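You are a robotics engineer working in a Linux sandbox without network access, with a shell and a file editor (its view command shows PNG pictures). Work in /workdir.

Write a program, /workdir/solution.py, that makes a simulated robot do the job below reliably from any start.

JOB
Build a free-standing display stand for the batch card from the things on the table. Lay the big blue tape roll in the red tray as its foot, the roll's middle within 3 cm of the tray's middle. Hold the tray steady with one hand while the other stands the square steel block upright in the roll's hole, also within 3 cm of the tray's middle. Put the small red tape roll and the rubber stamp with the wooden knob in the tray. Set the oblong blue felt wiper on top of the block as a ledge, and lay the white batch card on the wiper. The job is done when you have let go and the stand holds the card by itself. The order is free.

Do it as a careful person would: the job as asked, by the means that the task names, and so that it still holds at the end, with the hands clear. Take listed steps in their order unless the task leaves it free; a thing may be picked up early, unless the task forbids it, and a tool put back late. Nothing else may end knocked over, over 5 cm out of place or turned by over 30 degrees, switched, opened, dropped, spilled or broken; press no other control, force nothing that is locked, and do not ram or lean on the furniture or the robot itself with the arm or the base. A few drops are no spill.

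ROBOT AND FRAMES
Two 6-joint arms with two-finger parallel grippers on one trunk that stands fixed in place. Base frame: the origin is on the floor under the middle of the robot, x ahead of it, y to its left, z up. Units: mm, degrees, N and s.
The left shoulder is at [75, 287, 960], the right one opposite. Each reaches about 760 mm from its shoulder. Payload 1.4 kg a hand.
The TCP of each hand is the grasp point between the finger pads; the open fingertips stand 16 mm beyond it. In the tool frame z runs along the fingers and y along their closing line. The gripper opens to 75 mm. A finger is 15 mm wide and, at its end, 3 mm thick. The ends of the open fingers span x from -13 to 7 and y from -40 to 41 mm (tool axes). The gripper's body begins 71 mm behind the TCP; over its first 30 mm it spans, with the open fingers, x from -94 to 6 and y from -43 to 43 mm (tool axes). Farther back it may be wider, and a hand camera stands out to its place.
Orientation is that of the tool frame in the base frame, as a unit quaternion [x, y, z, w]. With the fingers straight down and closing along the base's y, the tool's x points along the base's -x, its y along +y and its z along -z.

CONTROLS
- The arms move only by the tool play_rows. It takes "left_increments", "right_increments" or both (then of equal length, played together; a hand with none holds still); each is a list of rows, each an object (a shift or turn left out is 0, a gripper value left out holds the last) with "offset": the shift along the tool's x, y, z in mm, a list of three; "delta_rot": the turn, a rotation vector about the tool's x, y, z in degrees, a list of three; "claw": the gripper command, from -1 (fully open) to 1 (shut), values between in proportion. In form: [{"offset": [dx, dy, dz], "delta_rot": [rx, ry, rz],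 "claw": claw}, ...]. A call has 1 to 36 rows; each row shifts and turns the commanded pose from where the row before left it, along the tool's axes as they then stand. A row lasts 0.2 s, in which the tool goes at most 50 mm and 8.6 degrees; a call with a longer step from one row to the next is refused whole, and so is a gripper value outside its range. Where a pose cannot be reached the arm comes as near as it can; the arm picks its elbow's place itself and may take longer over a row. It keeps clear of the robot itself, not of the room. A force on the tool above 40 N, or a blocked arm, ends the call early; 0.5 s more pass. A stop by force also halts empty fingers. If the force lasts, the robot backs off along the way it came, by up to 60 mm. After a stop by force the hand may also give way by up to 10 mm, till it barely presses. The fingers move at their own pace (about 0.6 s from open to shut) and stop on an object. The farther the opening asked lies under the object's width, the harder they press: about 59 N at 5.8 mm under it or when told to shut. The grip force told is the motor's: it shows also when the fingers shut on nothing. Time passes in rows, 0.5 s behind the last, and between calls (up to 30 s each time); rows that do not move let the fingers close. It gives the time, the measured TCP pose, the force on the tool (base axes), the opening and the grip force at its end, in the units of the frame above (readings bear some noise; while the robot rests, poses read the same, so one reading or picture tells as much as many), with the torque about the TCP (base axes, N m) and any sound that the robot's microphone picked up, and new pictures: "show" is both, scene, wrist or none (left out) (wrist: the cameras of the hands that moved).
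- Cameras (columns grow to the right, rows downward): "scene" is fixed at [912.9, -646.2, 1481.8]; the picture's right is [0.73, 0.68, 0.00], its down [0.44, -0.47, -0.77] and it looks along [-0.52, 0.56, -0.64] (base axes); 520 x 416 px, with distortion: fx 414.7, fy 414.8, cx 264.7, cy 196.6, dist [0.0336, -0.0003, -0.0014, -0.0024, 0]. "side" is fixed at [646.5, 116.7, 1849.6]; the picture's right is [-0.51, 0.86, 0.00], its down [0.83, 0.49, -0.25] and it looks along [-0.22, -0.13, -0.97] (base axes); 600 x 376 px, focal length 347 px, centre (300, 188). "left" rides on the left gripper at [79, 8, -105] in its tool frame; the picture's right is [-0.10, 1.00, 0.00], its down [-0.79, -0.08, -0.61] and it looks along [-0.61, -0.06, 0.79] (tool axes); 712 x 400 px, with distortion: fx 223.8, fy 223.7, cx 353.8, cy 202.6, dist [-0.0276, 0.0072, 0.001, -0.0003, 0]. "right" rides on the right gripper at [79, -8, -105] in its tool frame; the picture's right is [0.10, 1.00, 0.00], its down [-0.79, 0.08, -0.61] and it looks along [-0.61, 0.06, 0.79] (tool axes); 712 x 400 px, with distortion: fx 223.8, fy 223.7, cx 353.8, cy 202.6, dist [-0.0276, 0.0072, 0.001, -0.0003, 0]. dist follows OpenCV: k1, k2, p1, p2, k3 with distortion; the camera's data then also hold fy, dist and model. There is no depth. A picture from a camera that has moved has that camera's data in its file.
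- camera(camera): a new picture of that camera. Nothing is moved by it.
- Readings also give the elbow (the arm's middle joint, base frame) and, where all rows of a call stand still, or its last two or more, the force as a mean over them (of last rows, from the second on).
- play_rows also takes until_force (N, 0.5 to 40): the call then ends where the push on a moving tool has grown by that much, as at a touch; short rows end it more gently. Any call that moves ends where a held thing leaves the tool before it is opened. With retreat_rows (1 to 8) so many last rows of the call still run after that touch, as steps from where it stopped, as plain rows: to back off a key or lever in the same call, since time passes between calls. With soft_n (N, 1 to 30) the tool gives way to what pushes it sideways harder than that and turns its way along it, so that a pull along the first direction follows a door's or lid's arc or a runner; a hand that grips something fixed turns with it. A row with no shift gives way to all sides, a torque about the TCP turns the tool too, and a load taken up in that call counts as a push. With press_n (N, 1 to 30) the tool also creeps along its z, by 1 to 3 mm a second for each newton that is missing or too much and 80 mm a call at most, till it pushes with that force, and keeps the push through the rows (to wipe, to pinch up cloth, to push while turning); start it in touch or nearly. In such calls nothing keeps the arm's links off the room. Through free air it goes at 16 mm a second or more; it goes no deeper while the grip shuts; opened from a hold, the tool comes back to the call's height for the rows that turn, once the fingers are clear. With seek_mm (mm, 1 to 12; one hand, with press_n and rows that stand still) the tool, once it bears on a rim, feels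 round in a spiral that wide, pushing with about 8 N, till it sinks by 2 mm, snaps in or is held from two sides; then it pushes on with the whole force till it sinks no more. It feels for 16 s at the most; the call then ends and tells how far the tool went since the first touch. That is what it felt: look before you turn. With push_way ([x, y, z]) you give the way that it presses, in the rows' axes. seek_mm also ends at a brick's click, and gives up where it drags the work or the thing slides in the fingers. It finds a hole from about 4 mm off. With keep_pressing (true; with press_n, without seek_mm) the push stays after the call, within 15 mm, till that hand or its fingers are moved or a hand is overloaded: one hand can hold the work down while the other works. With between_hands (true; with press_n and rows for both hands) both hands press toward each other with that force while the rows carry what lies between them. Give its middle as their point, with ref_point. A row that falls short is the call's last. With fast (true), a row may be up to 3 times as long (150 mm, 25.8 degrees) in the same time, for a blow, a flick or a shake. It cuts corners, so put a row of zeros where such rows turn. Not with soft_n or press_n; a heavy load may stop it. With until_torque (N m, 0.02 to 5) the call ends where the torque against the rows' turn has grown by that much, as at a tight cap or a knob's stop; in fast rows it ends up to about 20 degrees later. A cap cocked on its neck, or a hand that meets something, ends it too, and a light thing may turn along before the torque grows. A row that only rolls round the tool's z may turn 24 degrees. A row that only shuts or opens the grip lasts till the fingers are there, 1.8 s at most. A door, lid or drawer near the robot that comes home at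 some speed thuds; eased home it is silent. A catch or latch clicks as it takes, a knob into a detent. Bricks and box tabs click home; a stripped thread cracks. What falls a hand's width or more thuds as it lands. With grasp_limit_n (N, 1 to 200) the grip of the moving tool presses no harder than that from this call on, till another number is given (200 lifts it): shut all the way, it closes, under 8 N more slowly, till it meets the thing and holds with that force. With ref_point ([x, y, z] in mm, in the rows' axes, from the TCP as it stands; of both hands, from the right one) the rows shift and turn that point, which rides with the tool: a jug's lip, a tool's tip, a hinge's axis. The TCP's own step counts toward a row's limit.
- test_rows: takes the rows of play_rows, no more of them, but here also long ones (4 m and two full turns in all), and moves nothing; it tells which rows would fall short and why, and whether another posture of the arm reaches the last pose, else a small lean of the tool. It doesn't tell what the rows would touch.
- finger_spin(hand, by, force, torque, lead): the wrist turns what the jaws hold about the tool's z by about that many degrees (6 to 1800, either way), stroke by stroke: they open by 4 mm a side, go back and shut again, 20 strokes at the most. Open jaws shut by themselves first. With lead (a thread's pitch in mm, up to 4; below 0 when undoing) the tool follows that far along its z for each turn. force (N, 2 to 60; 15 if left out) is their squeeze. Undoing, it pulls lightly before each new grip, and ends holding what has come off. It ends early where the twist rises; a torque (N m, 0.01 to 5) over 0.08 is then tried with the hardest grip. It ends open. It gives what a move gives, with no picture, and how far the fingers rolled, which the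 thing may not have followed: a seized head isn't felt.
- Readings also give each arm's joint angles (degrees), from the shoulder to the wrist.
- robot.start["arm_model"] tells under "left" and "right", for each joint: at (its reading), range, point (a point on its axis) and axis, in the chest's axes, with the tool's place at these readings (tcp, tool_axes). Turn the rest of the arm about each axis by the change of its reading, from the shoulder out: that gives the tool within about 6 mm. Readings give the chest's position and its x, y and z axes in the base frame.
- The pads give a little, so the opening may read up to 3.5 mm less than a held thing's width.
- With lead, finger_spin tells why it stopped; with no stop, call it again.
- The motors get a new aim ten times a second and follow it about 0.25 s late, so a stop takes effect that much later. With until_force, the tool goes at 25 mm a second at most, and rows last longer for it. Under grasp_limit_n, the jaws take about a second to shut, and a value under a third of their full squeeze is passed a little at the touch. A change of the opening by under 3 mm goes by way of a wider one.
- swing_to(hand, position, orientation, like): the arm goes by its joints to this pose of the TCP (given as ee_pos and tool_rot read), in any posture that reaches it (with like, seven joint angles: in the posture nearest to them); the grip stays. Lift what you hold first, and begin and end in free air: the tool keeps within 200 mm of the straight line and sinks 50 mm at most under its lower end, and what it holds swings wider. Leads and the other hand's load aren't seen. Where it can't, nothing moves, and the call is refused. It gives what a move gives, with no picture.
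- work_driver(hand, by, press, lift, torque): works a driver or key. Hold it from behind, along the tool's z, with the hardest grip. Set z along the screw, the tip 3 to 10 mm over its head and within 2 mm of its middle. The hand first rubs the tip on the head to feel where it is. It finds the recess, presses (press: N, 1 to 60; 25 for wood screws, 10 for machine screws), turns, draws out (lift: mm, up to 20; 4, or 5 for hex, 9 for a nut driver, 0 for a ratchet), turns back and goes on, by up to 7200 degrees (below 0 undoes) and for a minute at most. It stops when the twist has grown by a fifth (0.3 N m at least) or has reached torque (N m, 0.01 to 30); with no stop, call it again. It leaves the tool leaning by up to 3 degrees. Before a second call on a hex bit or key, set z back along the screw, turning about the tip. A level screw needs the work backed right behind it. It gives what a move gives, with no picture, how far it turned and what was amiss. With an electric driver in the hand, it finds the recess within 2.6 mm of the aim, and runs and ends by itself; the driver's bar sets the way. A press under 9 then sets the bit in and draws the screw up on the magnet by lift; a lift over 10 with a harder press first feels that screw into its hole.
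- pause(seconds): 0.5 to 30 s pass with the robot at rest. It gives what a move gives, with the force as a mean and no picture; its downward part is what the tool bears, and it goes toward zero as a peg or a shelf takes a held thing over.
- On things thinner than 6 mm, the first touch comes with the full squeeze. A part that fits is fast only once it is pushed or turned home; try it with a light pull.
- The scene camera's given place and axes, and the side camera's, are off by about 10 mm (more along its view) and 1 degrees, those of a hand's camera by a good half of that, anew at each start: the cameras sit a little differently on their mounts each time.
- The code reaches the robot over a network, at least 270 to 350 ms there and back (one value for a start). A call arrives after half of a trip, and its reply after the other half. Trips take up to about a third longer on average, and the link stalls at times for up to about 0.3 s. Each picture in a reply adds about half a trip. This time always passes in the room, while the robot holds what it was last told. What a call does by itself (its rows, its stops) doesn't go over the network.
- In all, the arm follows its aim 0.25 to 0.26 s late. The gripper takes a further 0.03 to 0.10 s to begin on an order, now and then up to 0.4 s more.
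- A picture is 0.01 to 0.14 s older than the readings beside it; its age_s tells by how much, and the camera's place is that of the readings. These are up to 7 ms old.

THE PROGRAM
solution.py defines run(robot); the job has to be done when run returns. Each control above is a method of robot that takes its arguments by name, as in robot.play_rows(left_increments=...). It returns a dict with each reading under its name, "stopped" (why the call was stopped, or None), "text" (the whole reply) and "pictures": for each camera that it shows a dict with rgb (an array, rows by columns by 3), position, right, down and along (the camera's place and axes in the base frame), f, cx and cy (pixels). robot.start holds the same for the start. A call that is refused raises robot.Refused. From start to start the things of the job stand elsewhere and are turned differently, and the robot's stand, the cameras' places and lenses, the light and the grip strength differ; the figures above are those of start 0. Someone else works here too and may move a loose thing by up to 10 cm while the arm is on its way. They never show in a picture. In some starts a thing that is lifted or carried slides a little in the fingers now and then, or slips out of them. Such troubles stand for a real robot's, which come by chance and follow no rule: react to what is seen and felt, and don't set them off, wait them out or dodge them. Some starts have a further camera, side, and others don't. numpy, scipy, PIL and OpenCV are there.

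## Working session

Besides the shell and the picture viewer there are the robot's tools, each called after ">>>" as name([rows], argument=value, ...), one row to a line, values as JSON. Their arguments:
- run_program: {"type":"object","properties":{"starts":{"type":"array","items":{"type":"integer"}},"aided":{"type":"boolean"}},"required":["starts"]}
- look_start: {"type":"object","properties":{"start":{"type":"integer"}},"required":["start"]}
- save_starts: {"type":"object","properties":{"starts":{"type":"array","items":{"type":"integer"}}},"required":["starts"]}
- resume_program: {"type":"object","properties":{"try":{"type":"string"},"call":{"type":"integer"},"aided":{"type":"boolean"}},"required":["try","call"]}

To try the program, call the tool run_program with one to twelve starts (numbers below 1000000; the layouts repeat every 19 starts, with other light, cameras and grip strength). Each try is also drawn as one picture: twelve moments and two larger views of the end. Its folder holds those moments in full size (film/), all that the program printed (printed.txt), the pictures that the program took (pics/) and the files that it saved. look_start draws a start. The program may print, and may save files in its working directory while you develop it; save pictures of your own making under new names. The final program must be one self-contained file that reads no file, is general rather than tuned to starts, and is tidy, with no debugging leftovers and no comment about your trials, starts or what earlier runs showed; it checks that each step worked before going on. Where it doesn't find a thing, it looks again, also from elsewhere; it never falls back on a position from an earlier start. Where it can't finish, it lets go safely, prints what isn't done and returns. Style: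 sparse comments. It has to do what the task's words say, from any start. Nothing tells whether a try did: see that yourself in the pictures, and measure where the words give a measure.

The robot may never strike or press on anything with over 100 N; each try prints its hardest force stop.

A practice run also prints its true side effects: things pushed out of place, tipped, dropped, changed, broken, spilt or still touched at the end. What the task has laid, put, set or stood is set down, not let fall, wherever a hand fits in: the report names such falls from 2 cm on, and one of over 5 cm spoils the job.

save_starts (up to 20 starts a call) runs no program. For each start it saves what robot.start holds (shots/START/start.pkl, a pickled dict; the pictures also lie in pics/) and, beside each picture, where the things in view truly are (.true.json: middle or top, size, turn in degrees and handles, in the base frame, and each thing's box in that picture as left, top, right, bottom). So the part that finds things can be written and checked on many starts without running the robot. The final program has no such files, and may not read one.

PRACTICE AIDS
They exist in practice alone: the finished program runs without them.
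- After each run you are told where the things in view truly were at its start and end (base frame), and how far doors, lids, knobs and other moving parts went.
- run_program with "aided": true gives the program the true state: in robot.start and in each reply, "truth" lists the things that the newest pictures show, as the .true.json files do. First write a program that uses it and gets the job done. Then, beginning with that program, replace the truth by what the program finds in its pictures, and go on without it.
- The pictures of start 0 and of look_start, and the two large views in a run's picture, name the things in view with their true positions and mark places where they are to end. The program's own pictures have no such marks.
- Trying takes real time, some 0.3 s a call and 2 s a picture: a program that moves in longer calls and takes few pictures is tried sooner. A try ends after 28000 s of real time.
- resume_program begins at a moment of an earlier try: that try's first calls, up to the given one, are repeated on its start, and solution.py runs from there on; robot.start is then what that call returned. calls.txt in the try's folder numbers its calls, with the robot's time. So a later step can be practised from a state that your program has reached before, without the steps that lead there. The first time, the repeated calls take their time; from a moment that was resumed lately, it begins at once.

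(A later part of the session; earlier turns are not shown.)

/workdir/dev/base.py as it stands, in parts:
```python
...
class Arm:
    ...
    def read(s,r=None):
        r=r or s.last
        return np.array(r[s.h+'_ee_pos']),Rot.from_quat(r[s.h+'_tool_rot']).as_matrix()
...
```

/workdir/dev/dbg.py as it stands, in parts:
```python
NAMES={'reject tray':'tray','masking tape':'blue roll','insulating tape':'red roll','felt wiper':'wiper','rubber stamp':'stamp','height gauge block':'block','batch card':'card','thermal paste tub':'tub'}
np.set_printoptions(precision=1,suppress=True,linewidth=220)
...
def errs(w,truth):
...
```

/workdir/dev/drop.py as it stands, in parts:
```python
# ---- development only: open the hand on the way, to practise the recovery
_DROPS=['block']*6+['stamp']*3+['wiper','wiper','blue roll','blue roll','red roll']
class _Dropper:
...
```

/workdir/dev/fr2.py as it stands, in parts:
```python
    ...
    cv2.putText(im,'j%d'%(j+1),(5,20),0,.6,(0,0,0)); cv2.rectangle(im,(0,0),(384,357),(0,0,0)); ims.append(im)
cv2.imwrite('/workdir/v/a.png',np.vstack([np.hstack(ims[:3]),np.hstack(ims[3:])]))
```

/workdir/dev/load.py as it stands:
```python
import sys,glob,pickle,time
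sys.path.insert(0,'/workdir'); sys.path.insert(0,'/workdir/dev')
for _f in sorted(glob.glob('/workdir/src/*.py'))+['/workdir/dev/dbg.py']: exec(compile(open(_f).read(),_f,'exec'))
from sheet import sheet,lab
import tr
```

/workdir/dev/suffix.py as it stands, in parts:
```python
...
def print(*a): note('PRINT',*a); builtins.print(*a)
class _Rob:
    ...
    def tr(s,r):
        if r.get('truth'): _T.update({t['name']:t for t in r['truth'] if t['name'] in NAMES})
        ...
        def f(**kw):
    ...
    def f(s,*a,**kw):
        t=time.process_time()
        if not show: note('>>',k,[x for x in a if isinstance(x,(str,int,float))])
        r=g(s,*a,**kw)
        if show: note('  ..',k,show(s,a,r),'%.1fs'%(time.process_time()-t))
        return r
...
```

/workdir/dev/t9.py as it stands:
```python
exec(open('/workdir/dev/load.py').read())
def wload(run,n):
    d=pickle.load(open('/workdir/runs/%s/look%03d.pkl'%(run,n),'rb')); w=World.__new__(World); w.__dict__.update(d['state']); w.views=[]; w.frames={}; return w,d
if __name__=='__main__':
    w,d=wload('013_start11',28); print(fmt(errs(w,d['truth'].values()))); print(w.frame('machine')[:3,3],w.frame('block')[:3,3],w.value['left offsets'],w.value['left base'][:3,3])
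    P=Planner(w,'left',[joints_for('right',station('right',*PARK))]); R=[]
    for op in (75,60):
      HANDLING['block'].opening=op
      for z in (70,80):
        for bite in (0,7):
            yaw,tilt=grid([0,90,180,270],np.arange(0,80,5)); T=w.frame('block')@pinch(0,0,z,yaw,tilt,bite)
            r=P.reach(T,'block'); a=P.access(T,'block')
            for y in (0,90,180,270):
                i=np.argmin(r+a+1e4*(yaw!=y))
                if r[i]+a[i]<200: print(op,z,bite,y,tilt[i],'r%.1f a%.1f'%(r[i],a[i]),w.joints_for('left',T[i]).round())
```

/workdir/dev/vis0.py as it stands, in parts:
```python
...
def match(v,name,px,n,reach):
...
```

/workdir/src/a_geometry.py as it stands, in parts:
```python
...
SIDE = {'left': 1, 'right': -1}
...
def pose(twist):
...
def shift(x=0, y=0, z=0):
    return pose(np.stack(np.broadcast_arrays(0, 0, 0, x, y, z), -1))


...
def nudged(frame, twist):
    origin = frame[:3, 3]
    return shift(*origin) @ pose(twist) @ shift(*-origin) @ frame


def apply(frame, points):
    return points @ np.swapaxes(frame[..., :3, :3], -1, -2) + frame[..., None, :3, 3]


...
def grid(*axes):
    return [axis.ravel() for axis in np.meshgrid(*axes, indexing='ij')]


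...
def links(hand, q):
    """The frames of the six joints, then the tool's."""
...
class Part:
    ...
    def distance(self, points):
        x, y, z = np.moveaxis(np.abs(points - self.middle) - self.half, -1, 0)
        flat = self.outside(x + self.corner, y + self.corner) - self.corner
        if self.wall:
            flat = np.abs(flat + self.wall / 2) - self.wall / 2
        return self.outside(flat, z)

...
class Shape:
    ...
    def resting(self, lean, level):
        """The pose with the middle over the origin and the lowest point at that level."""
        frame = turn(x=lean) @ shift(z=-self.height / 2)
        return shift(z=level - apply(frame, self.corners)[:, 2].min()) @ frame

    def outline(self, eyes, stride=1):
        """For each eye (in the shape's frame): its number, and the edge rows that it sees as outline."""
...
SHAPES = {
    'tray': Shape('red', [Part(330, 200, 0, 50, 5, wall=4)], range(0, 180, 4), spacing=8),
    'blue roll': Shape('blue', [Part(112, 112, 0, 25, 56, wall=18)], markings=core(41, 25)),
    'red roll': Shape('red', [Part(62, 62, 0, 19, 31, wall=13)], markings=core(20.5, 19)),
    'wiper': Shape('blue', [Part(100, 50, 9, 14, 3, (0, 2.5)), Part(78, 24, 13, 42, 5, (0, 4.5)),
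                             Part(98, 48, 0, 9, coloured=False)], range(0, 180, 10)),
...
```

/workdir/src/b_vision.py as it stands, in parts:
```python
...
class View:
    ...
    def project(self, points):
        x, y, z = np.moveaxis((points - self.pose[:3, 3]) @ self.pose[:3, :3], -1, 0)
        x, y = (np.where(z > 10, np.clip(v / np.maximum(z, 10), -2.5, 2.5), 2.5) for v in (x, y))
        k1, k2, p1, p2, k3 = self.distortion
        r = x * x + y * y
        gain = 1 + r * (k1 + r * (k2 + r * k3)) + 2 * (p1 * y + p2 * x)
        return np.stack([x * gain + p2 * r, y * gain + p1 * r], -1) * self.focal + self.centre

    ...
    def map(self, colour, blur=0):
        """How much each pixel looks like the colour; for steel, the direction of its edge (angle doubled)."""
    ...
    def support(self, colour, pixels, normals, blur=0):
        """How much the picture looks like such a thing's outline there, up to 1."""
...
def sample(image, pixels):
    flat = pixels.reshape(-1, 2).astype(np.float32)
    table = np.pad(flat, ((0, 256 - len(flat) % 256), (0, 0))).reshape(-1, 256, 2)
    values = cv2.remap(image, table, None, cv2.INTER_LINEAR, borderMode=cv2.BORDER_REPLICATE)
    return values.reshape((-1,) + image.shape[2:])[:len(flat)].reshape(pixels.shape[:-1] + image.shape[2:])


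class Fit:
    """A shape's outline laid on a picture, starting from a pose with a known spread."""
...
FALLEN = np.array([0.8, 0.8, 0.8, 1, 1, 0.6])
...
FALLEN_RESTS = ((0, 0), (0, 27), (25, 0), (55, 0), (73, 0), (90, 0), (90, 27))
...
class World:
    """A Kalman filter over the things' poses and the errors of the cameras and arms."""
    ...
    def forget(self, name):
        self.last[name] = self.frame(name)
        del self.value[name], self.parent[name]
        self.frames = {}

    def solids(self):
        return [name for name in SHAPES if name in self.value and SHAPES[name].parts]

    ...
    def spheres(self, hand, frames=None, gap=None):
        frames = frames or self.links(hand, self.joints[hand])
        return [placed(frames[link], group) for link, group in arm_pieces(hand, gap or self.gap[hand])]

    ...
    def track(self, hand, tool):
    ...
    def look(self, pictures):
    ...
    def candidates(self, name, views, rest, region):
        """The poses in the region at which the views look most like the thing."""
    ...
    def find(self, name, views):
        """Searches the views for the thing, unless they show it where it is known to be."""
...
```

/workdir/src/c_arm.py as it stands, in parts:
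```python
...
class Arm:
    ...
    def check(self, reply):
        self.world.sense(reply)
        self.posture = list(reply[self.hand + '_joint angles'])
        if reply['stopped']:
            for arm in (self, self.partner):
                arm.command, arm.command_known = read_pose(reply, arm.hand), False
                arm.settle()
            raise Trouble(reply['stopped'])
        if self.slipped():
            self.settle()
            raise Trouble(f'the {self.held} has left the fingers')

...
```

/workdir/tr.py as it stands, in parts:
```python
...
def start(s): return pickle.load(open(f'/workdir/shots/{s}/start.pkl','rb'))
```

```bash
cd /workdir && cat dev/sheet.py && cat > dev/fb.py <<'E'
exec(open('/workdir/dev/t9.py').read().split("if __name__")[0])
import re
def surveys(run):
    L=open('/workdir/runs/%s/log.txt'%run).read().split('\n'); out=[]; cur=None; dropped=False
    for l in L:
        if 'PRINT DROP' in l or 'left the' in l: dropped=True
        if l.startswith('>> survey'): cur=[]
        m=re.match(r'  L(\d+)',l)
        if m and cur is not None: cur.append(int(m[1]))
        if l.startswith('FIND') and cur: out.append((cur,dropped)); cur=None
    return out
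def pics(d): return {c:dict(p,rgb=cv2.imdecode(p['rgb'],1)) for c,p in d['pics'].items()}
def replay(run,ns):
    w,d=wload(run,ns[0]); views=[]; T={}
    for k,v in World(tr.start(0)).__dict__.items(): w.__dict__.setdefault(k,v)
    for n in ns:
        w2,d=wload(run,n); T.update(d['truth']); w.gap=w2.gap
        for h in SIDE: w.track(h,links(h,w2.joints[h])[6])
        w.look(pics(d)); views+=w.views
    return w,views,T
def crop(v,p,r=75,size=220,w=None,frames=()):
    c=v.project(np.array(p,float)); s=norm(v.project(p+r*v.pose[:3,0])-c)
    if s<3 or not(0<c[0]<v.image.shape[1] and 0<c[1]<v.image.shape[0]): return None
    z=size/2/s; M=np.array([[z,0,size/2-z*c[0]],[0,z,size/2-z*c[1]]])
    im=cv2.warpAffine(np.ascontiguousarray(v.image[:,:,::-1]).astype(np.uint8),M,(size,size),flags=cv2.INTER_CUBIC)
    for (m,F),col in zip(frames,((0,255,0),(0,255,255),(255,0,255))):
        for q in w.outline(v,m,F)[1]: cv2.circle(im,tuple((M@[*q,1]).round().astype(int).tolist()),1,col,-1)
    return im
if __name__=='__main__':
    rows=[]
    for s in (19,22,24,29,33):
        run='014_start%d'%s; ns=[n for n,d in surveys(run) if d][0]; w,views,T=replay(run,ns); t=T['height gauge block']; print(s,t)
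        p=np.array(t['centre']); vs=sorted(views[:-1],key=lambda v:norm(v.pose[:3,3]-p))
        ims=[i for i in (crop(v,p) for v in vs) if i is not None][:5]; ims+=[np.zeros((220,220,3),np.uint8)]*(5-len(ims)); rows.append(np.hstack(ims+[crop(views[-1],p)]))
    cv2.imwrite('/workdir/v/a.png',np.vstack(rows))
E
python dev/fb.py
```

```text
import sys,pickle,cv2,numpy as np
def sheet(ims,n,out='v/a.png'):
    h=max(i.shape[0] for i in ims); w=max(i.shape[1] for i in ims)
    ims=[np.pad(i,((0,h-i.shape[0]),(0,w-i.shape[1]),(0,0))) for i in ims]
    while len(ims)%n: ims.append(ims[0]*0)
    cv2.imwrite(out,np.vstack([np.hstack(ims[i:i+n]) for i in range(0,len(ims),n)]))
def lab(im,t):
    im=np.ascontiguousarray(im); cv2.putText(im,str(t),(4,16),0,.5,(0,255,255),1); return im
19 {'name': 'height gauge block', 'centre': [572.0, 226.0, 825.0], 'size': [40.0, 40.0, 91.0], 'yaw': 178.0, 'tilt': 0, 'foot_top_z': [780.0, 871.0]}
22 {'name': 'height gauge block', 'centre': [547.0, 193.0, 800.0], 'size': [40.0, 40.0, 91.0], 'yaw': -162.0, 'tilt': 90, 'foot_top_z': [780.0, 820.0]}
24 {'name': 'height gauge block', 'centre': [606.0, -68.0, 821.0], 'size': [40.0, 40.0, 91.0], 'yaw': -6.0, 'tilt': 66, 'foot_top_z': [784.0, 857.0]}
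29 {'name': 'height gauge block', 'centre': [510.0, -85.0, 821.0], 'size': [40.0, 40.0, 91.0], 'yaw': -110.0, 'tilt': 66, 'foot_top_z': [784.0, 857.0]}
33 {'name': 'height gauge block', 'centre': [645.0, 112.0, 804.0], 'size': [40.0, 40.0, 91.0], 'yaw': -91.0, 'tilt': 90, 'foot_top_z': [784.0, 824.0]}
```

View /workdir/v/a.png

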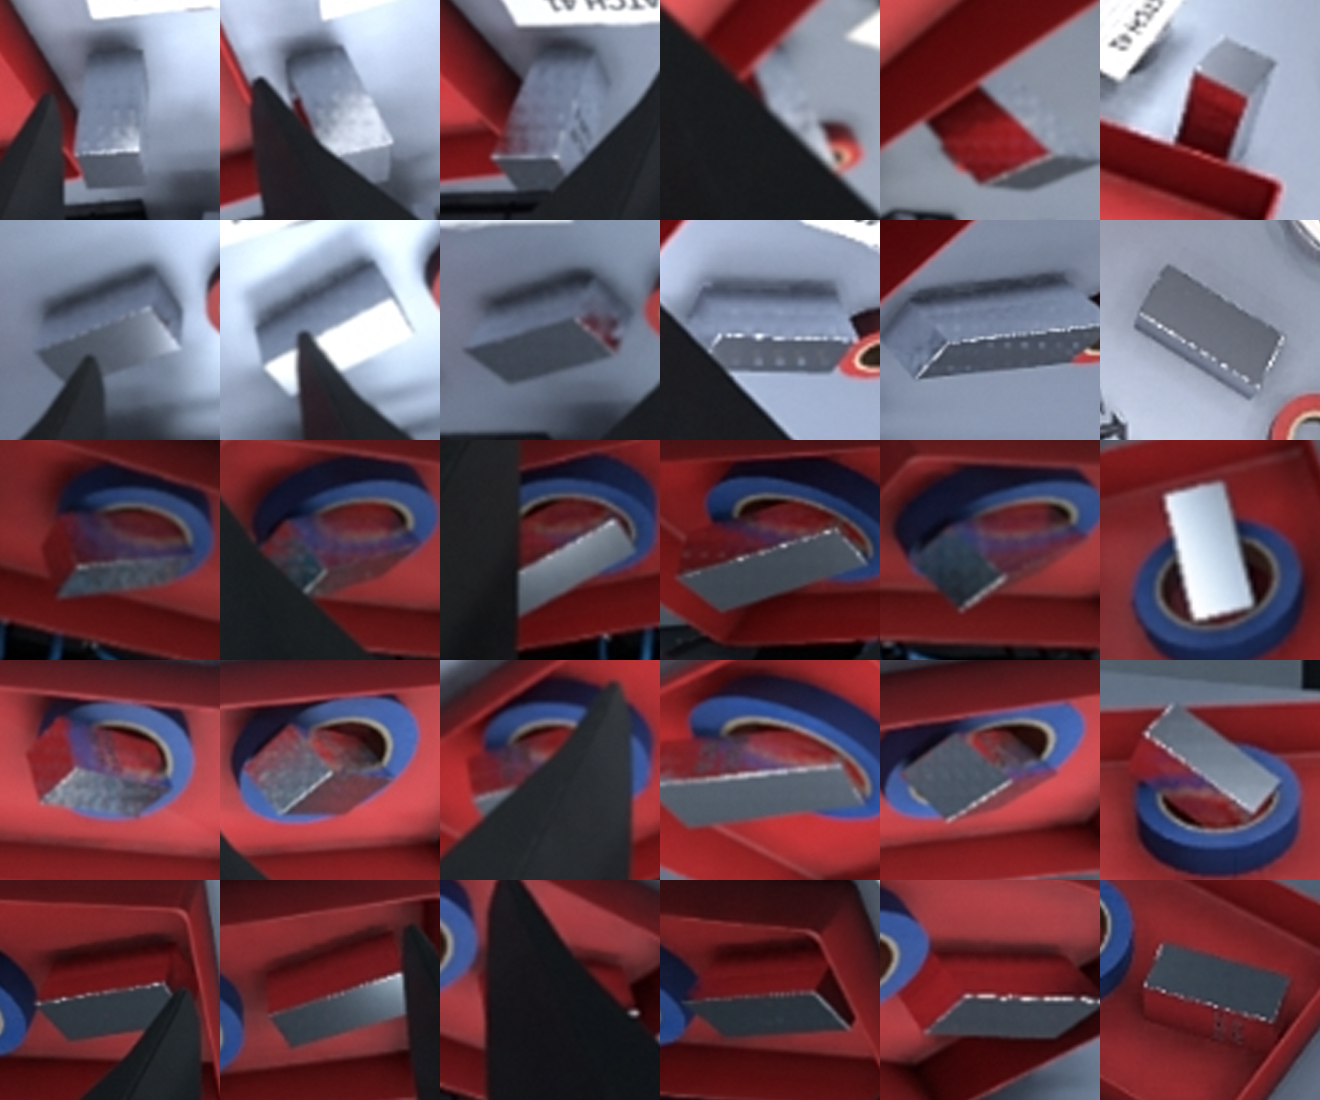

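```bash
cd /workdir && cat > dev/fb2.py <<'E'
exec(open('/workdir/dev/fb.py').read().split("if __name__=='__main__':\n    rows")[0])
CASES=[]
for s in (19,22,24,29,33,34):
    run='014_start%d'%s
    for k,ns in enumerate([n for n,d in surveys(run) if d][:3]): CASES.append((run,k,ns))
def case(run,ns,m='block'):
    w,d=wload(run,ns[0]); views=[]; T={}
    if m in w.value: w.forget(m)
    for n in ns:
        w2,d=wload(run,n); T.update(d['truth']); w.gap=w2.gap
        for h in SIDE: w.track(h,links(h,w2.joints[h])[6])
        w.look(pics(d)); views+=w.views
    for o in ('tray','blue roll'): w.last.pop(o,None); w.find(o,views)
    t=[t for t in T.values() if NAMES[t['name']]==m][0]; c=np.array(t['centre'])+errs(w,T.values())['tray'][:3]
    w.last[m]=shift(*c+[30,-40,0]); return w,views,c,t
mid=lambda F,m='block':apply(F,np.array([[0,0,SHAPES[m].height/2]]))[0]
lean=lambda F:np.degrees(np.arccos(min(F[2,2],1)))
def work(a):
    run,k,ns=a; w,views,c,t=case(run,ns); C=[]
    region=np.repeat(w.last['block'][:2,3],2)+[-150,150,-150,150]
    for rest in FALLEN_RESTS: C+=[(rest,F) for F in w.candidates('block',views,SHAPES['block'].resting(*rest),region)]
    for v in views: v.maps={}
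    pickle.dump((run,k,w,views,c,t,C),open('/tmp/fb_%s_%d.pkl'%(run,k),'wb'))
    return '%s %d tilt %d '%(run,k,t['tilt'])+str([(r,i%6,round(norm(mid(F)-c))) for i,(r,F) in enumerate(C) if norm(mid(F)-c)<14])
if __name__=='__main__':
    import multiprocessing as mp; cv2.setNumThreads(1)
    for r in mp.Pool(2).imap(work,CASES): print(r,flush=True)
E
sed -i 's/FALLEN_RESTS = .*/FALLEN_RESTS = ((0, 0), (0, 25), (25, 0), (54, 0), (68, 0), (90, 0), (90, 25))/' src/b_vision.py
time OMP_NUM_THREADS=1 OPENBLAS_NUM_THREADS=1 timeout 570 python dev/fb2.py
```

```text
014_start19 0 tilt 0 [((0, 0), 0, 1), ((25, 0), 3, 11)]
014_start19 1 tilt 53 [((54, 0), 0, 0)]
014_start19 2 tilt 54 [((25, 0), 5, 13), ((54, 0), 2, 0)]
014_start22 0 tilt 90 [((90, 0), 0, 0)]
014_start22 1 tilt 90 [((90, 0), 0, 0)]
014_start22 2 tilt 90 [((90, 0), 0, 0)]
014_start24 0 tilt 66 [((0, 0), 2, 13), ((0, 0), 4, 13), ((54, 0), 0, 9), ((68, 0), 0, 1)]
014_start24 1 tilt 66 [((68, 0), 0, 1)]
014_start24 2 tilt 66 [((0, 0), 4, 9), ((68, 0), 0, 1)]
014_start29 0 tilt 66 [((68, 0), 0, 1)]
014_start29 1 tilt 66 [((54, 0), 0, 6), ((68, 0), 0, 1)]
014_start33 0 tilt 90 [((90, 0), 0, 5)]
014_start33 1 tilt 90 [((90, 0), 0, 0)]
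014_start33 2 tilt 90 [((90, 0), 0, 0)]
014_start34 0 tilt 0 [((0, 0), 0, 1), ((25, 0), 0, 8), ((68, 0), 5, 11)]
real	4m3.632s
user	7m44.372s
sys	0m12.750s
```

```bash
cd /workdir && cat > dev/fb3.py <<'E'
exec(open('/workdir/dev/fb2.py').read().split("def work")[0])
def votes(fits): return [(f.quality-0.45)*f.share*min(f.length.sum()/100,2)**0.5 for f in fits]
def judge(w,name,views,frame,doubt):
    for scale in (1,0.25):
        spread=np.diag(np.square(doubt*scale+0.3))
        fits=[f for f in (Fit(w,v,name,frame,spread) for v in views) if f.in_view]
        good=[f for f in fits if f.quality>0.45]
        if not good: return -1,frame,[]
        tw=solve(inv(spread)+sum(f.information for f in good),sum(f.evidence for f in good))
        frame=nudged(frame,tw*(doubt>0))
    return sum(votes(fits)),frame,fits
def work(f):
    run,k,w,views,c,t,C=pickle.load(open(f,'rb')); R=[]
    for i,(rest,F) in enumerate(C):
        if i%6>3: continue
        v,G,fits=judge(w,'block',views,F,4*FALLEN)
        if not fits: continue
        sup=0; 
        for view in views:
            _,px,nr,ln,sh=w.outline(view,'block',G)
            if len(px): sup+=(view.support('steel',px,nr)*ln).sum()/(ln.sum()/max(sh,.01)+15)
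        pts=mid(G)+np.stack(grid([-8,0,8],[-8,0,8],[0]),1)+[0,0,min(20/max(abs(G[2,:2]).max(),.01),45/max(G[2,2],.01))]
        red=[sample(view.map('red')+view.map('blue'),view.project(pts)).mean() for view in views if sample(view.free,view.project(pts)).min()>.9]
        pen=w.distance(apply(G,SHAPES['block'].spheres[:,:3]),w.solids()).min()
        R.append((norm(mid(G)-c),v,sup,np.mean(red),pen,lean(G)))
    R=np.array(R); ok=(R[:,0]<5)&(abs(R[:,5]-t['tilt'])<6); a=R[ok][np.argsort(-R[ok][:,1])[:1]]; b=R[~ok][np.argsort(-R[~ok][:,1])[:3]]
    return run[-2:]+' %d '%k+' | '.join('d%3.0f v%5.2f s%.2f r%.1f p%2.0f l%2.0f'%tuple(r) for r in [*a,*b])+(' NOTRUE' if not ok.any() else '')+' maxs %.2f'%R[~ok][:,2].max()
if __name__=='__main__':
    import multiprocessing as mp; cv2.setNumThreads(1)
    for r in mp.Pool(2).imap(work,sorted(glob.glob('/tmp/fb_*.pkl'))): print(r,flush=True)
E
time OMP_NUM_THREADS=1 OPENBLAS_NUM_THREADS=1 timeout 570 python dev/fb3.py
```

```text
19 0 d  2 v 0.47 s1.29 r0.0 p22 l 2 | d185 v 0.30 s1.47 r0.0 p52 l91 | d204 v 0.21 s1.41 r0.0 p16 l69 | d182 v 0.20 s1.07 r0.7 p-1 l94 maxs 1.96
19 1 d  1 v 1.05 s2.12 r0.0 p 3 l54 | d144 v 1.02 s2.36 r0.1 p-2 l54 | d141 v 0.71 s2.50 r0.2 p-2 l54 | d178 v 0.16 s2.35 r0.2 p-2 l48 maxs 2.50
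19 2 d  2 v 0.97 s2.05 r0.0 p 3 l54 | d137 v 1.30 s2.67 r0.3 p 4 l53 | d154 v 1.08 s2.96 r0.3 p-0 l52 | d170 v 0.34 s2.77 r0.4 p-2 l54 maxs 2.96
22 0 d  3 v 0.97 s2.62 r0.0 p18 l91 | d205 v 0.60 s2.52 r0.7 p 1 l53 | d189 v 0.37 s1.53 r0.0 p19 l87 | d190 v 0.30 s2.14 r0.7 p 3 l54 maxs 2.52
22 1 d  2 v 1.20 s2.87 r0.0 p19 l90 | d201 v 0.15 s1.94 r0.2 p 1 l46 | d239 v 0.09 s1.34 r0.3 p-8 l67 | d211 v-0.01 s1.22 r0.1 p-1 l71 maxs 2.03
22 2 d  2 v 0.96 s2.65 r0.0 p18 l90 | d257 v 0.47 s2.20 r0.3 p-9 l54 | d203 v 0.23 s1.63 r0.1 p24 l91 | d199 v 0.07 s1.79 r0.5 p-1 l46 maxs 2.20
24 0 d  2 v 1.21 s2.33 r0.3 p 1 l66 | d175 v 0.15 s0.86 r0.0 p 9 l88 | d143 v 0.03 s1.62 r0.9 p-1 l62 | d116 v-0.01 s1.45 r0.8 p 3 l35 maxs 1.62
24 1 d  2 v 0.64 s1.40 r0.1 p-0 l66 | d125 v 0.22 s2.52 r0.7 p-2 l55 | d127 v 0.18 s2.44 r0.7 p 5 l54 | d 75 v 0.13 s1.20 r1.0 p-2 l89 maxs 2.52
24 2 d  1 v 0.75 s1.60 r0.0 p 1 l66 | d 89 v 0.40 s1.93 r0.8 p-2 l57 | d127 v 0.32 s2.53 r0.7 p-1 l55 | d108 v 0.22 s2.29 r0.7 p-2 l55 maxs 2.53
29 0 d  2 v 1.07 s2.16 r0.3 p 2 l66 | d209 v 0.22 s1.29 r0.2 p38 l93 | d109 v 0.09 s1.47 r0.7 p-2 l50 | d185 v 0.07 s1.03 r0.4 p23 l88 maxs 1.80
29 1 d  1 v 1.76 s2.67 r0.2 p 2 l66 | d165 v 0.17 s0.84 r0.8 p-1 l95 | d194 v 0.16 s1.08 r0.3 p 7 l100 | d168 v 0.13 s0.88 r0.7 p-1 l96 maxs 1.67
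33 0 d  2 v 0.99 s2.03 r0.0 p11 l90 | d106 v 0.16 s1.40 r0.9 p-1 l91 | d 78 v 0.04 s1.28 r1.0 p-1 l87 | d195 v 0.02 s1.62 r0.6 p 2 l52 maxs 1.75
33 1 d  1 v 1.03 s2.04 r0.0 p 8 l90 | d177 v 0.28 s2.23 r0.6 p-1 l54 | d 99 v 0.15 s1.30 r0.9 p-2 l91 | d101 v 0.10 s1.84 r0.8 p-0 l56 maxs 2.23
33 2 d  2 v 0.60 s1.84 r0.0 p 8 l90 | d124 v 0.53 s2.38 r0.7 p-1 l58 | d191 v 0.50 s2.00 r0.9 p 1 l63 | d149 v 0.21 s2.08 r0.8 p-2 l59 maxs 2.38
34 0 d  0 v 0.87 s1.48 r0.0 p 7 l 1 | d149 v 0.08 s1.76 r0.7 p-2 l50 | d145 v-0.02 s2.03 r0.7 p-2 l49 | d139 v-0.05 s1.89 r0.7 p-0 l50 maxs 2.03
real	0m29.616s
user	0m55.442s
sys	0m0.370s
```

```bash
cd /workdir && cat > dev/fb4.py <<'E'
exec(open('/workdir/dev/fb3.py').read().split("def work(f)")[0])
rows=[]
for f in ('19_2','19_0','33_2'):
    run,k,w,views,c,t,C=pickle.load(open('/tmp/fb_014_start%s.pkl'%f,'rb'))
    R=[judge(w,'block',views,F,4*FALLEN) for i,(r,F) in enumerate(C) if i%6<4]; v,G,fits=max([r for r in R if norm(mid(r[1])-c)>10],key=lambda r:r[0]); print(v,mid(G))
    ims=[(crop(f.view,mid(G),w=w,frames=[('block',G)]),'%.2f s%.1f'%(f.quality,f.share)) for f in sorted(fits,key=lambda f:-f.share)]
    ims=[lab(*i) for i in ims if i[0] is not None][:6]; ims+=[np.zeros((220,220,3),np.uint8)]*(6-len(ims)); rows.append(np.hstack(ims))
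cv2.imwrite('/workdir/v/a.png',np.vstack(rows))
E
python dev/fb4.py
```

```text
1.301558334816684 [653.7  13.2 824.1]
0.29849612896677846 [733.9 124.7 823.8]
0.5258998757849458 [705.7  11.7 825. ]
```

View /workdir/v/a.png

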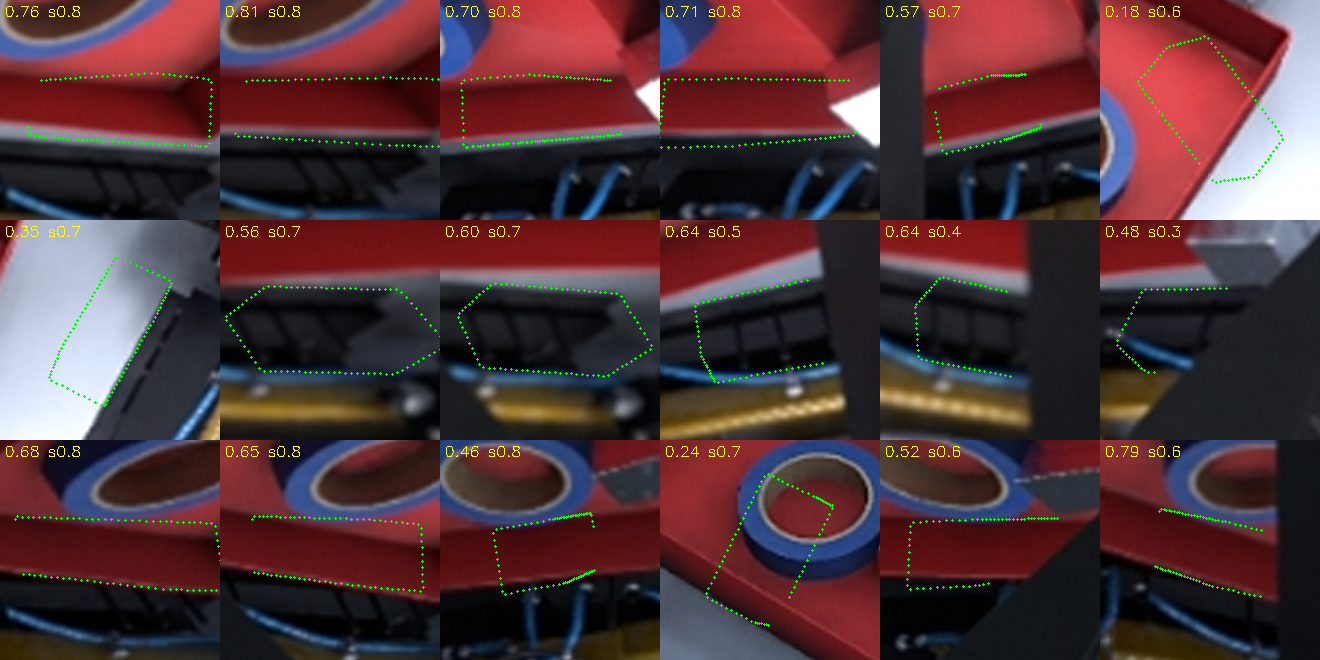

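```bash
cd /workdir && cat build.sh && wc -l src/*.py && cat src/a_geometry.py
```

```text
#!/bin/bash
cd /workdir
if [ "$1" = final ]; then cat src/*.py > solution.py; else cat src/*.py dev/dbg.py dev/suffix.py > solution.py; fi
if [ "$1" = drop ]; then cat dev/drop.py >> solution.py; echo "_SEED=${2:-0}" >> solution.py; [ -n "$3" ] && echo "_DROPS=$3" >> solution.py; fi
python -c "import solution"
  277 src/a_geometry.py
  455 src/b_vision.py
  130 src/c_arm.py
  191 src/d_plan.py
  250 src/e_job.py
 1303 total
"""Builds the display stand for the batch card. Units: mm, degrees, N."""
import itertools

import cv2
import numpy as np
from numpy.linalg import inv, norm, solve
from scipy.spatial import ConvexHull
from scipy.spatial.distance import cdist
from scipy.spatial.transform import Rotation

DEG = np.pi / 180
TABLE = 780.0
TRAY_FLOOR = 4.0
SIDE = {'left': 1, 'right': -1}
OTHER = {'left': 'right', 'right': 'left'}


# Poses are 4 x 4 matrices, or stacks of them.

def pose(twist):
    twist = np.asarray(twist, float)
    frame = np.zeros(twist.shape[:-1] + (4, 4))
    rotation = Rotation.from_rotvec(twist[..., :3].reshape(-1, 3) * DEG).as_matrix()
    frame[..., :3, :3] = rotation.reshape(twist.shape[:-1] + (3, 3))
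    frame[..., :3, 3] = twist[..., 3:]
    frame[..., 3, 3] = 1
    return frame


def shift(x=0, y=0, z=0):
    return pose(np.stack(np.broadcast_arrays(0, 0, 0, x, y, z), -1))


def turn(x=0, y=0, z=0):
    return pose(np.stack(np.broadcast_arrays(x, y, z, 0, 0, 0), -1))


def nudged(frame, twist):
    origin = frame[:3, 3]
    return shift(*origin) @ pose(twist) @ shift(*-origin) @ frame


def apply(frame, points):
    return points @ np.swapaxes(frame[..., :3, :3], -1, -2) + frame[..., None, :3, 3]


def step_between(a, b):
    step = inv(a) @ b
    return step[..., :3, 3], Rotation.from_matrix(step[..., :3, :3]).as_rotvec() / DEG


def apart(a, b):
    return tuple(norm(part, axis=-1) for part in step_between(a, b))


def unit(vectors):
    return vectors / (norm(vectors, axis=-1, keepdims=True) + 1e-12)


def grid(*axes):
    return [axis.ravel() for axis in np.meshgrid(*axes, indexing='ij')]


# The robot.

JOINT_AXES = (2, 1, 1, 1, 2, 0)
JOINT_LOW = np.array([-120, -60, 22, -88, -88, -118])
JOINT_HIGH = np.array([120, 115, 170, 88, 88, 118])
STIFFNESS = np.array([80, 80, 80, 10, 10, 10]) * 1000 * DEG
FINGER_OUTLINES = (
    [[9.6, -60.7, -66.1], [10.4, -59.8, -55.2], [9.5, -43.5, -13.7], [7.5, -40.1, 16],
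     [6.7, -37.5, 16], [-6.9, -37.5, 14.3], [-53.6, -39, -45.6]],
    [[-41.5, 38.4, -33.6], [-7.7, 37.4, 12.9], [6.7, 37.5, 16], [7.5, 40.1, 16],
     [9.3, 44.1, -13.8], [9.3, 59.6, -50.8], [7.8, 60.6, -73.4]])


def read_pose(reply, hand):
    frame = shift(*reply[hand + '_ee_pos'])
    frame[:3, :3] = Rotation.from_quat(reply[hand + '_tool_rot']).as_matrix()
    return frame


def read_joints(reply, hand):
    q, s = reply[hand + '_joint angles'], SIDE[hand]
    return np.array([-s * q[0], q[1], q[3], q[4], s * (q[5] - 90), -s * q[6]])


def links(hand, q):
    """The frames of the six joints, then the tool's."""
    q = np.moveaxis(np.asarray(q, float), -1, 0)
    steps = [shift(60, 300 * SIDE[hand], 960) @ turn(z=q[0]), shift(20) @ turn(y=q[1]),
             shift(z=264) @ turn(y=q[2] - 90), shift(245, 0, 60) @ turn(y=q[3]),
             shift(74) @ turn(z=q[4]), turn(x=q[5]), turn(y=90) @ shift(44, 0, 166.3)]
    return list(itertools.accumulate(steps, np.matmul))


def joints_for(hand, tool):
    """Joint angles for tool poses. Out of reach, the elbow comes out under its limit."""
    rotation = tool[..., :3, :3]
    wrist = tool[..., :3, 3] - rotation @ [44, 0, 166.3] - [60, 300 * SIDE[hand], 960]
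    yaw = np.arctan2(wrist[..., 1], wrist[..., 0])
    out = np.stack([np.cos(yaw), np.sin(yaw), 0 * yaw], -1)
    across = np.einsum('...i,...ij->...j', np.cross([0, 0, 1], out), rotation)
    pitch = np.arctan2(-rotation[..., 2, 2], (out * rotation[..., 2]).sum(-1))
    swing = np.arcsin(np.clip(across[..., 2], -1, 1))
    roll = np.arctan2(across[..., 0], across[..., 1])
    ahead = np.hypot(wrist[..., 0], wrist[..., 1]) - 20 - 74 * np.cos(pitch)
    above = wrist[..., 2] + 74 * np.sin(pitch)
    upper, fore = 264, np.hypot(245, 60)
    bend = np.arccos(np.clip((ahead**2 + above**2 - upper**2 - fore**2) / (2 * upper * fore), -1, 1))
    shoulder = np.arctan2(ahead, above) - np.arctan2(fore * np.sin(bend), upper + fore * np.cos(bend))
    elbow = bend + np.arctan2(60, 245)
    return np.stack([yaw, shoulder, elbow, pitch - shoulder - elbow + np.pi / 2, swing, roll], -1) / DEG


def joint_twists(frames, point):
    axes = np.stack([f[..., :3, k] for f, k in zip(frames, JOINT_AXES)], -2)
    levers = np.stack([point - f[..., :3, 3] for f in frames[:6]], -2)
    return np.concatenate([axes, np.cross(axes, levers) * DEG], -1)


def sag(hand, q):
    """How far the joints give for each newton that hangs in the hand."""
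    frames = links(hand, q)
    return -joint_twists(frames, frames[-1][..., :3, 3])[..., 5] / DEG / STIFFNESS


def beads(start, end, count, radius):
    return np.c_[np.linspace(start, end, count), np.full(count, radius)]


def arm_pieces(hand, gap):
    """The arm as groups of spheres (x, y, z, radius), each with its link's number."""
    pieces = []
    for s in (-1, 1):
        rows = [beads([8, s * (gap / 2 + 21), -52], [8, s * (gap / 2 + 21), -70], 2, 2)]
        for z in (14.5, 8, 1, -7, -15, -27, -41, -58):
            r = np.interp(z, [-55, -14, 16], [11.5, 3, 1.5])
            y = s * (gap / 2 + r)
            rows.append(beads([8 - r, y, z], [r - 7 - 0.76 * (14.5 - z), y, z], 3, r))
        pieces.append((6, np.vstack(rows)))
    return pieces + [
        (6, np.vstack([beads([-7, y, -86], [-79, y, -86], 4, 15) for y in (-30, -10, 10, 30)])),
        (6, np.vstack([beads([20, 0, -112], [56, 0, -112], 3, 10), [82, 8 * SIDE[hand], -109, 19]])),
        (6, beads([-44, 0, -130], [-44, 0, -166], 2, 45)),
        (3, beads([0, 0, 0], [74, 0, 55], 3, 42)),
        (2, beads([-15, 0, 40], [245, 0, 60], 6, 42)),
        (1, beads([0, 0, 60], [0, 0, 264], 4, 48))]


def placed(frame, spheres):
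    centres = apply(frame, spheres[:, :3])
    return np.concatenate([centres, np.broadcast_to(spheres[:, 3:], centres.shape[:-1] + (1,))], -1)


# The things.

class Part:
    """An upright prism with rounded corners and rims; with a wall it is hollow."""

    def __init__(self, length, width, low, high, corner=0, rims=(0, 0), wall=0, at=(0, 0), coloured=True):
        self.half = np.array([length, width, high - low]) / 2
        self.middle = np.array([*at, (low + high) / 2])
        self.corner, self.wall, self.coloured = corner, wall, coloured
        rings = [(corner - r + r * np.cos(a), s * (self.half[2] - r + r * np.sin(a)))
                 for s, r in zip((-1, 1), rims) for a in np.linspace(0, np.pi / 2, 5 if r > 8 else 3)]
        points = [[sx * (self.half[0] - corner + r * np.cos(a)), sy * (self.half[1] - corner + r * np.sin(a)), z]
                  for sx in (-1, 1) for sy in (-1, 1) for r, z in rings
                  for a in np.linspace(0, np.pi / 2, 3 + int(corner / 6))]
        self.hull = ConvexHull(np.unique(np.round(points, 6), axis=0) + self.middle)
        self.planes = np.unique(self.hull.equations.round(4), axis=0)

    def distance(self, points):
        x, y, z = np.moveaxis(np.abs(points - self.middle) - self.half, -1, 0)
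        flat = self.outside(x + self.corner, y + self.corner) - self.corner
        if self.wall:
            flat = np.abs(flat + self.wall / 2) - self.wall / 2
        return self.outside(flat, z)

    @staticmethod
    def outside(a, b):
        return np.sqrt(np.maximum(a, 0)**2 + np.maximum(b, 0)**2) + np.minimum(np.maximum(a, b), 0)

    def hides(self, eye, points):
        rays = points - eye
        slope = rays @ self.planes[:, :3].T + 1e-9
        crossing = -(self.planes[:, :3] @ eye + self.planes[:, 3] + 0.4) / slope
        enter = np.where(slope < 0, crossing, 0).max(1)
        leave = np.where(slope > 0, crossing, 1).min(1)
        hidden = enter < leave
        if self.wall:
            hidden &= (leave < 1) | (self.distance(eye + rays * enter[:, None]) < 0.5)
        return hidden

    def edges(self, spacing):
        """Rows of point, step along the edge, and the planes of the two faces that meet there."""
        rows, planes = [], self.hull.equations
        for i, (corners, neighbours) in enumerate(zip(self.hull.simplices, self.hull.neighbors)):
            for k, j in enumerate(neighbours):
                if j > i and planes[i, :3] @ planes[j, :3] < 0.9999:
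                    a, b = self.hull.points[np.delete(corners, k)]
                    if (b - a) @ np.cross(planes[i, :3], planes[j, :3]) < 0:
                        a, b = b, a
                    rows += edge_rows(a, b, spacing, np.r_[planes[i], planes[j]])
        return rows


def edge_rows(a, b, spacing, faces):
    count = max(1, round(norm(b - a) / spacing))
    return [np.r_[a + (b - a) * (k + 0.5) / count, (b - a) / count, faces] for k in range(count)]


def marking(line):
    line = np.asarray(line, float)
    return [row for a, b in zip(line, line[1:]) for row in edge_rows(a, b, 4, [0, 0, 0, 1, 0, 0, 0, -1])]


def core(radius, height):
    angles = np.linspace(2 * np.pi, 0, 49)
    return marking(np.c_[radius * np.cos(angles), radius * np.sin(angles), np.full(49, height)])


class Shape:
    def __init__(self, colour, parts, yaws=(0,), markings=(), spacing=4):
        self.colour, self.parts, self.yaws = colour, parts, yaws
        self.edges = np.array([row for p in parts if p.coloured for row in p.edges(spacing)] + list(markings))
        self.height = self.edges[:, 2].max()
        self.corners = np.array([point for p in parts for point in p.hull.points])
        points = np.array([row[:3] for p in parts for row in p.edges(spacing)]).reshape(-1, 3)
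        points = points[np.argsort(-norm(points - [0, 0, self.height / 2], axis=1))]
        points = points[np.unique(np.floor(points / 14), axis=0, return_index=True)[1]]
        self.spheres = np.c_[points, np.ones(len(points))]

    def resting(self, lean, level):
        """The pose with the middle over the origin and the lowest point at that level."""
        frame = turn(x=lean) @ shift(z=-self.height / 2)
        return shift(z=level - apply(frame, self.corners)[:, 2].min()) @ frame

    def outline(self, eyes, stride=1):
        """For each eye (in the shape's frame): its number, and the edge rows that it sees as outline."""
        edges = self.edges[::stride]
        first = eyes @ edges[:, 6:9].T + edges[:, 9] > 0
        second = eyes @ edges[:, 10:13].T + edges[:, 13] > 0
        eye, row = np.nonzero(first | second if self.colour == 'steel' else first != second)
        return eye, edges[row, :3], edges[row, 3:6] * np.where(first[eye, row], 1, -1)[:, None], edges[row, 6:9].any(1)


def fixture(x0, x1, y0, y1, low, high):
    return Part(x1 - x0, y1 - y0, low, high, at=((x0 + x1) / 2, (y0 + y1) / 2), coloured=False)


def finger_shape(hand):
    lines = [np.array(line)[::SIDE[hand]] * [1, SIDE[hand], 1] for line in FINGER_OUTLINES]
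    return Shape('dark', [], markings=[row for line in lines for row in marking(line[::-1])])


SHAPES = {
    'tray': Shape('red', [Part(330, 200, 0, 50, 5, wall=4)], range(0, 180, 4), spacing=8),
    'blue roll': Shape('blue', [Part(112, 112, 0, 25, 56, wall=18)], markings=core(41, 25)),
    'red roll': Shape('red', [Part(62, 62, 0, 19, 31, wall=13)], markings=core(20.5, 19)),
    'wiper': Shape('blue', [Part(100, 50, 9, 14, 3, (0, 2.5)), Part(78, 24, 13, 42, 5, (0, 4.5)),
                             Part(98, 48, 0, 9, coloured=False)], range(0, 180, 10)),
    'stamp': Shape('wood', [Part(62, 32, 6, 17, 3, (0, 2.5)), Part(15, 15, 16, 50, 7.5),
                            Part(21, 21, 37, 55, 10.5, (10, 0)), Part(32, 32, 46, 78, 16, (16, 16)),
                            Part(60, 30, 0, 6, coloured=False)], range(0, 180, 15)),
    # The machine on the bench is placed by its green button.
    'machine': Shape('green', [Part(22, 22, 48, 53, 11), fixture(-42, 35, -165, 85, 0, 44),
                               fixture(-45, 200, 193, 257, 75, 115), fixture(-20, 45, 650, 728, 55, 125),
                               fixture(42, 200, 613, 725, 0, 190), fixture(90, 300, -245, 1200, 0, 120),
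                               fixture(-305, -105, -600, -277, 0, 85), fixture(-60, 300, -600, -245, 0, 250)]),
    'card': Shape('white', [Part(127, 76, 0, 1.6)], range(0, 180, 6)),
    'block': Shape('steel', [Part(40, 40, 0, 91)], range(0, 90, 15)),
    'tub': Shape(None, [Part(86, 86, 0, 30, 43)]),
    'left fingers': finger_shape('left'),
    'right fingers': finger_shape('right'),
}
THINGS = ('tray', 'blue roll', 'red roll', 'wiper', 'stamp', 'machine', 'card', 'block')
```

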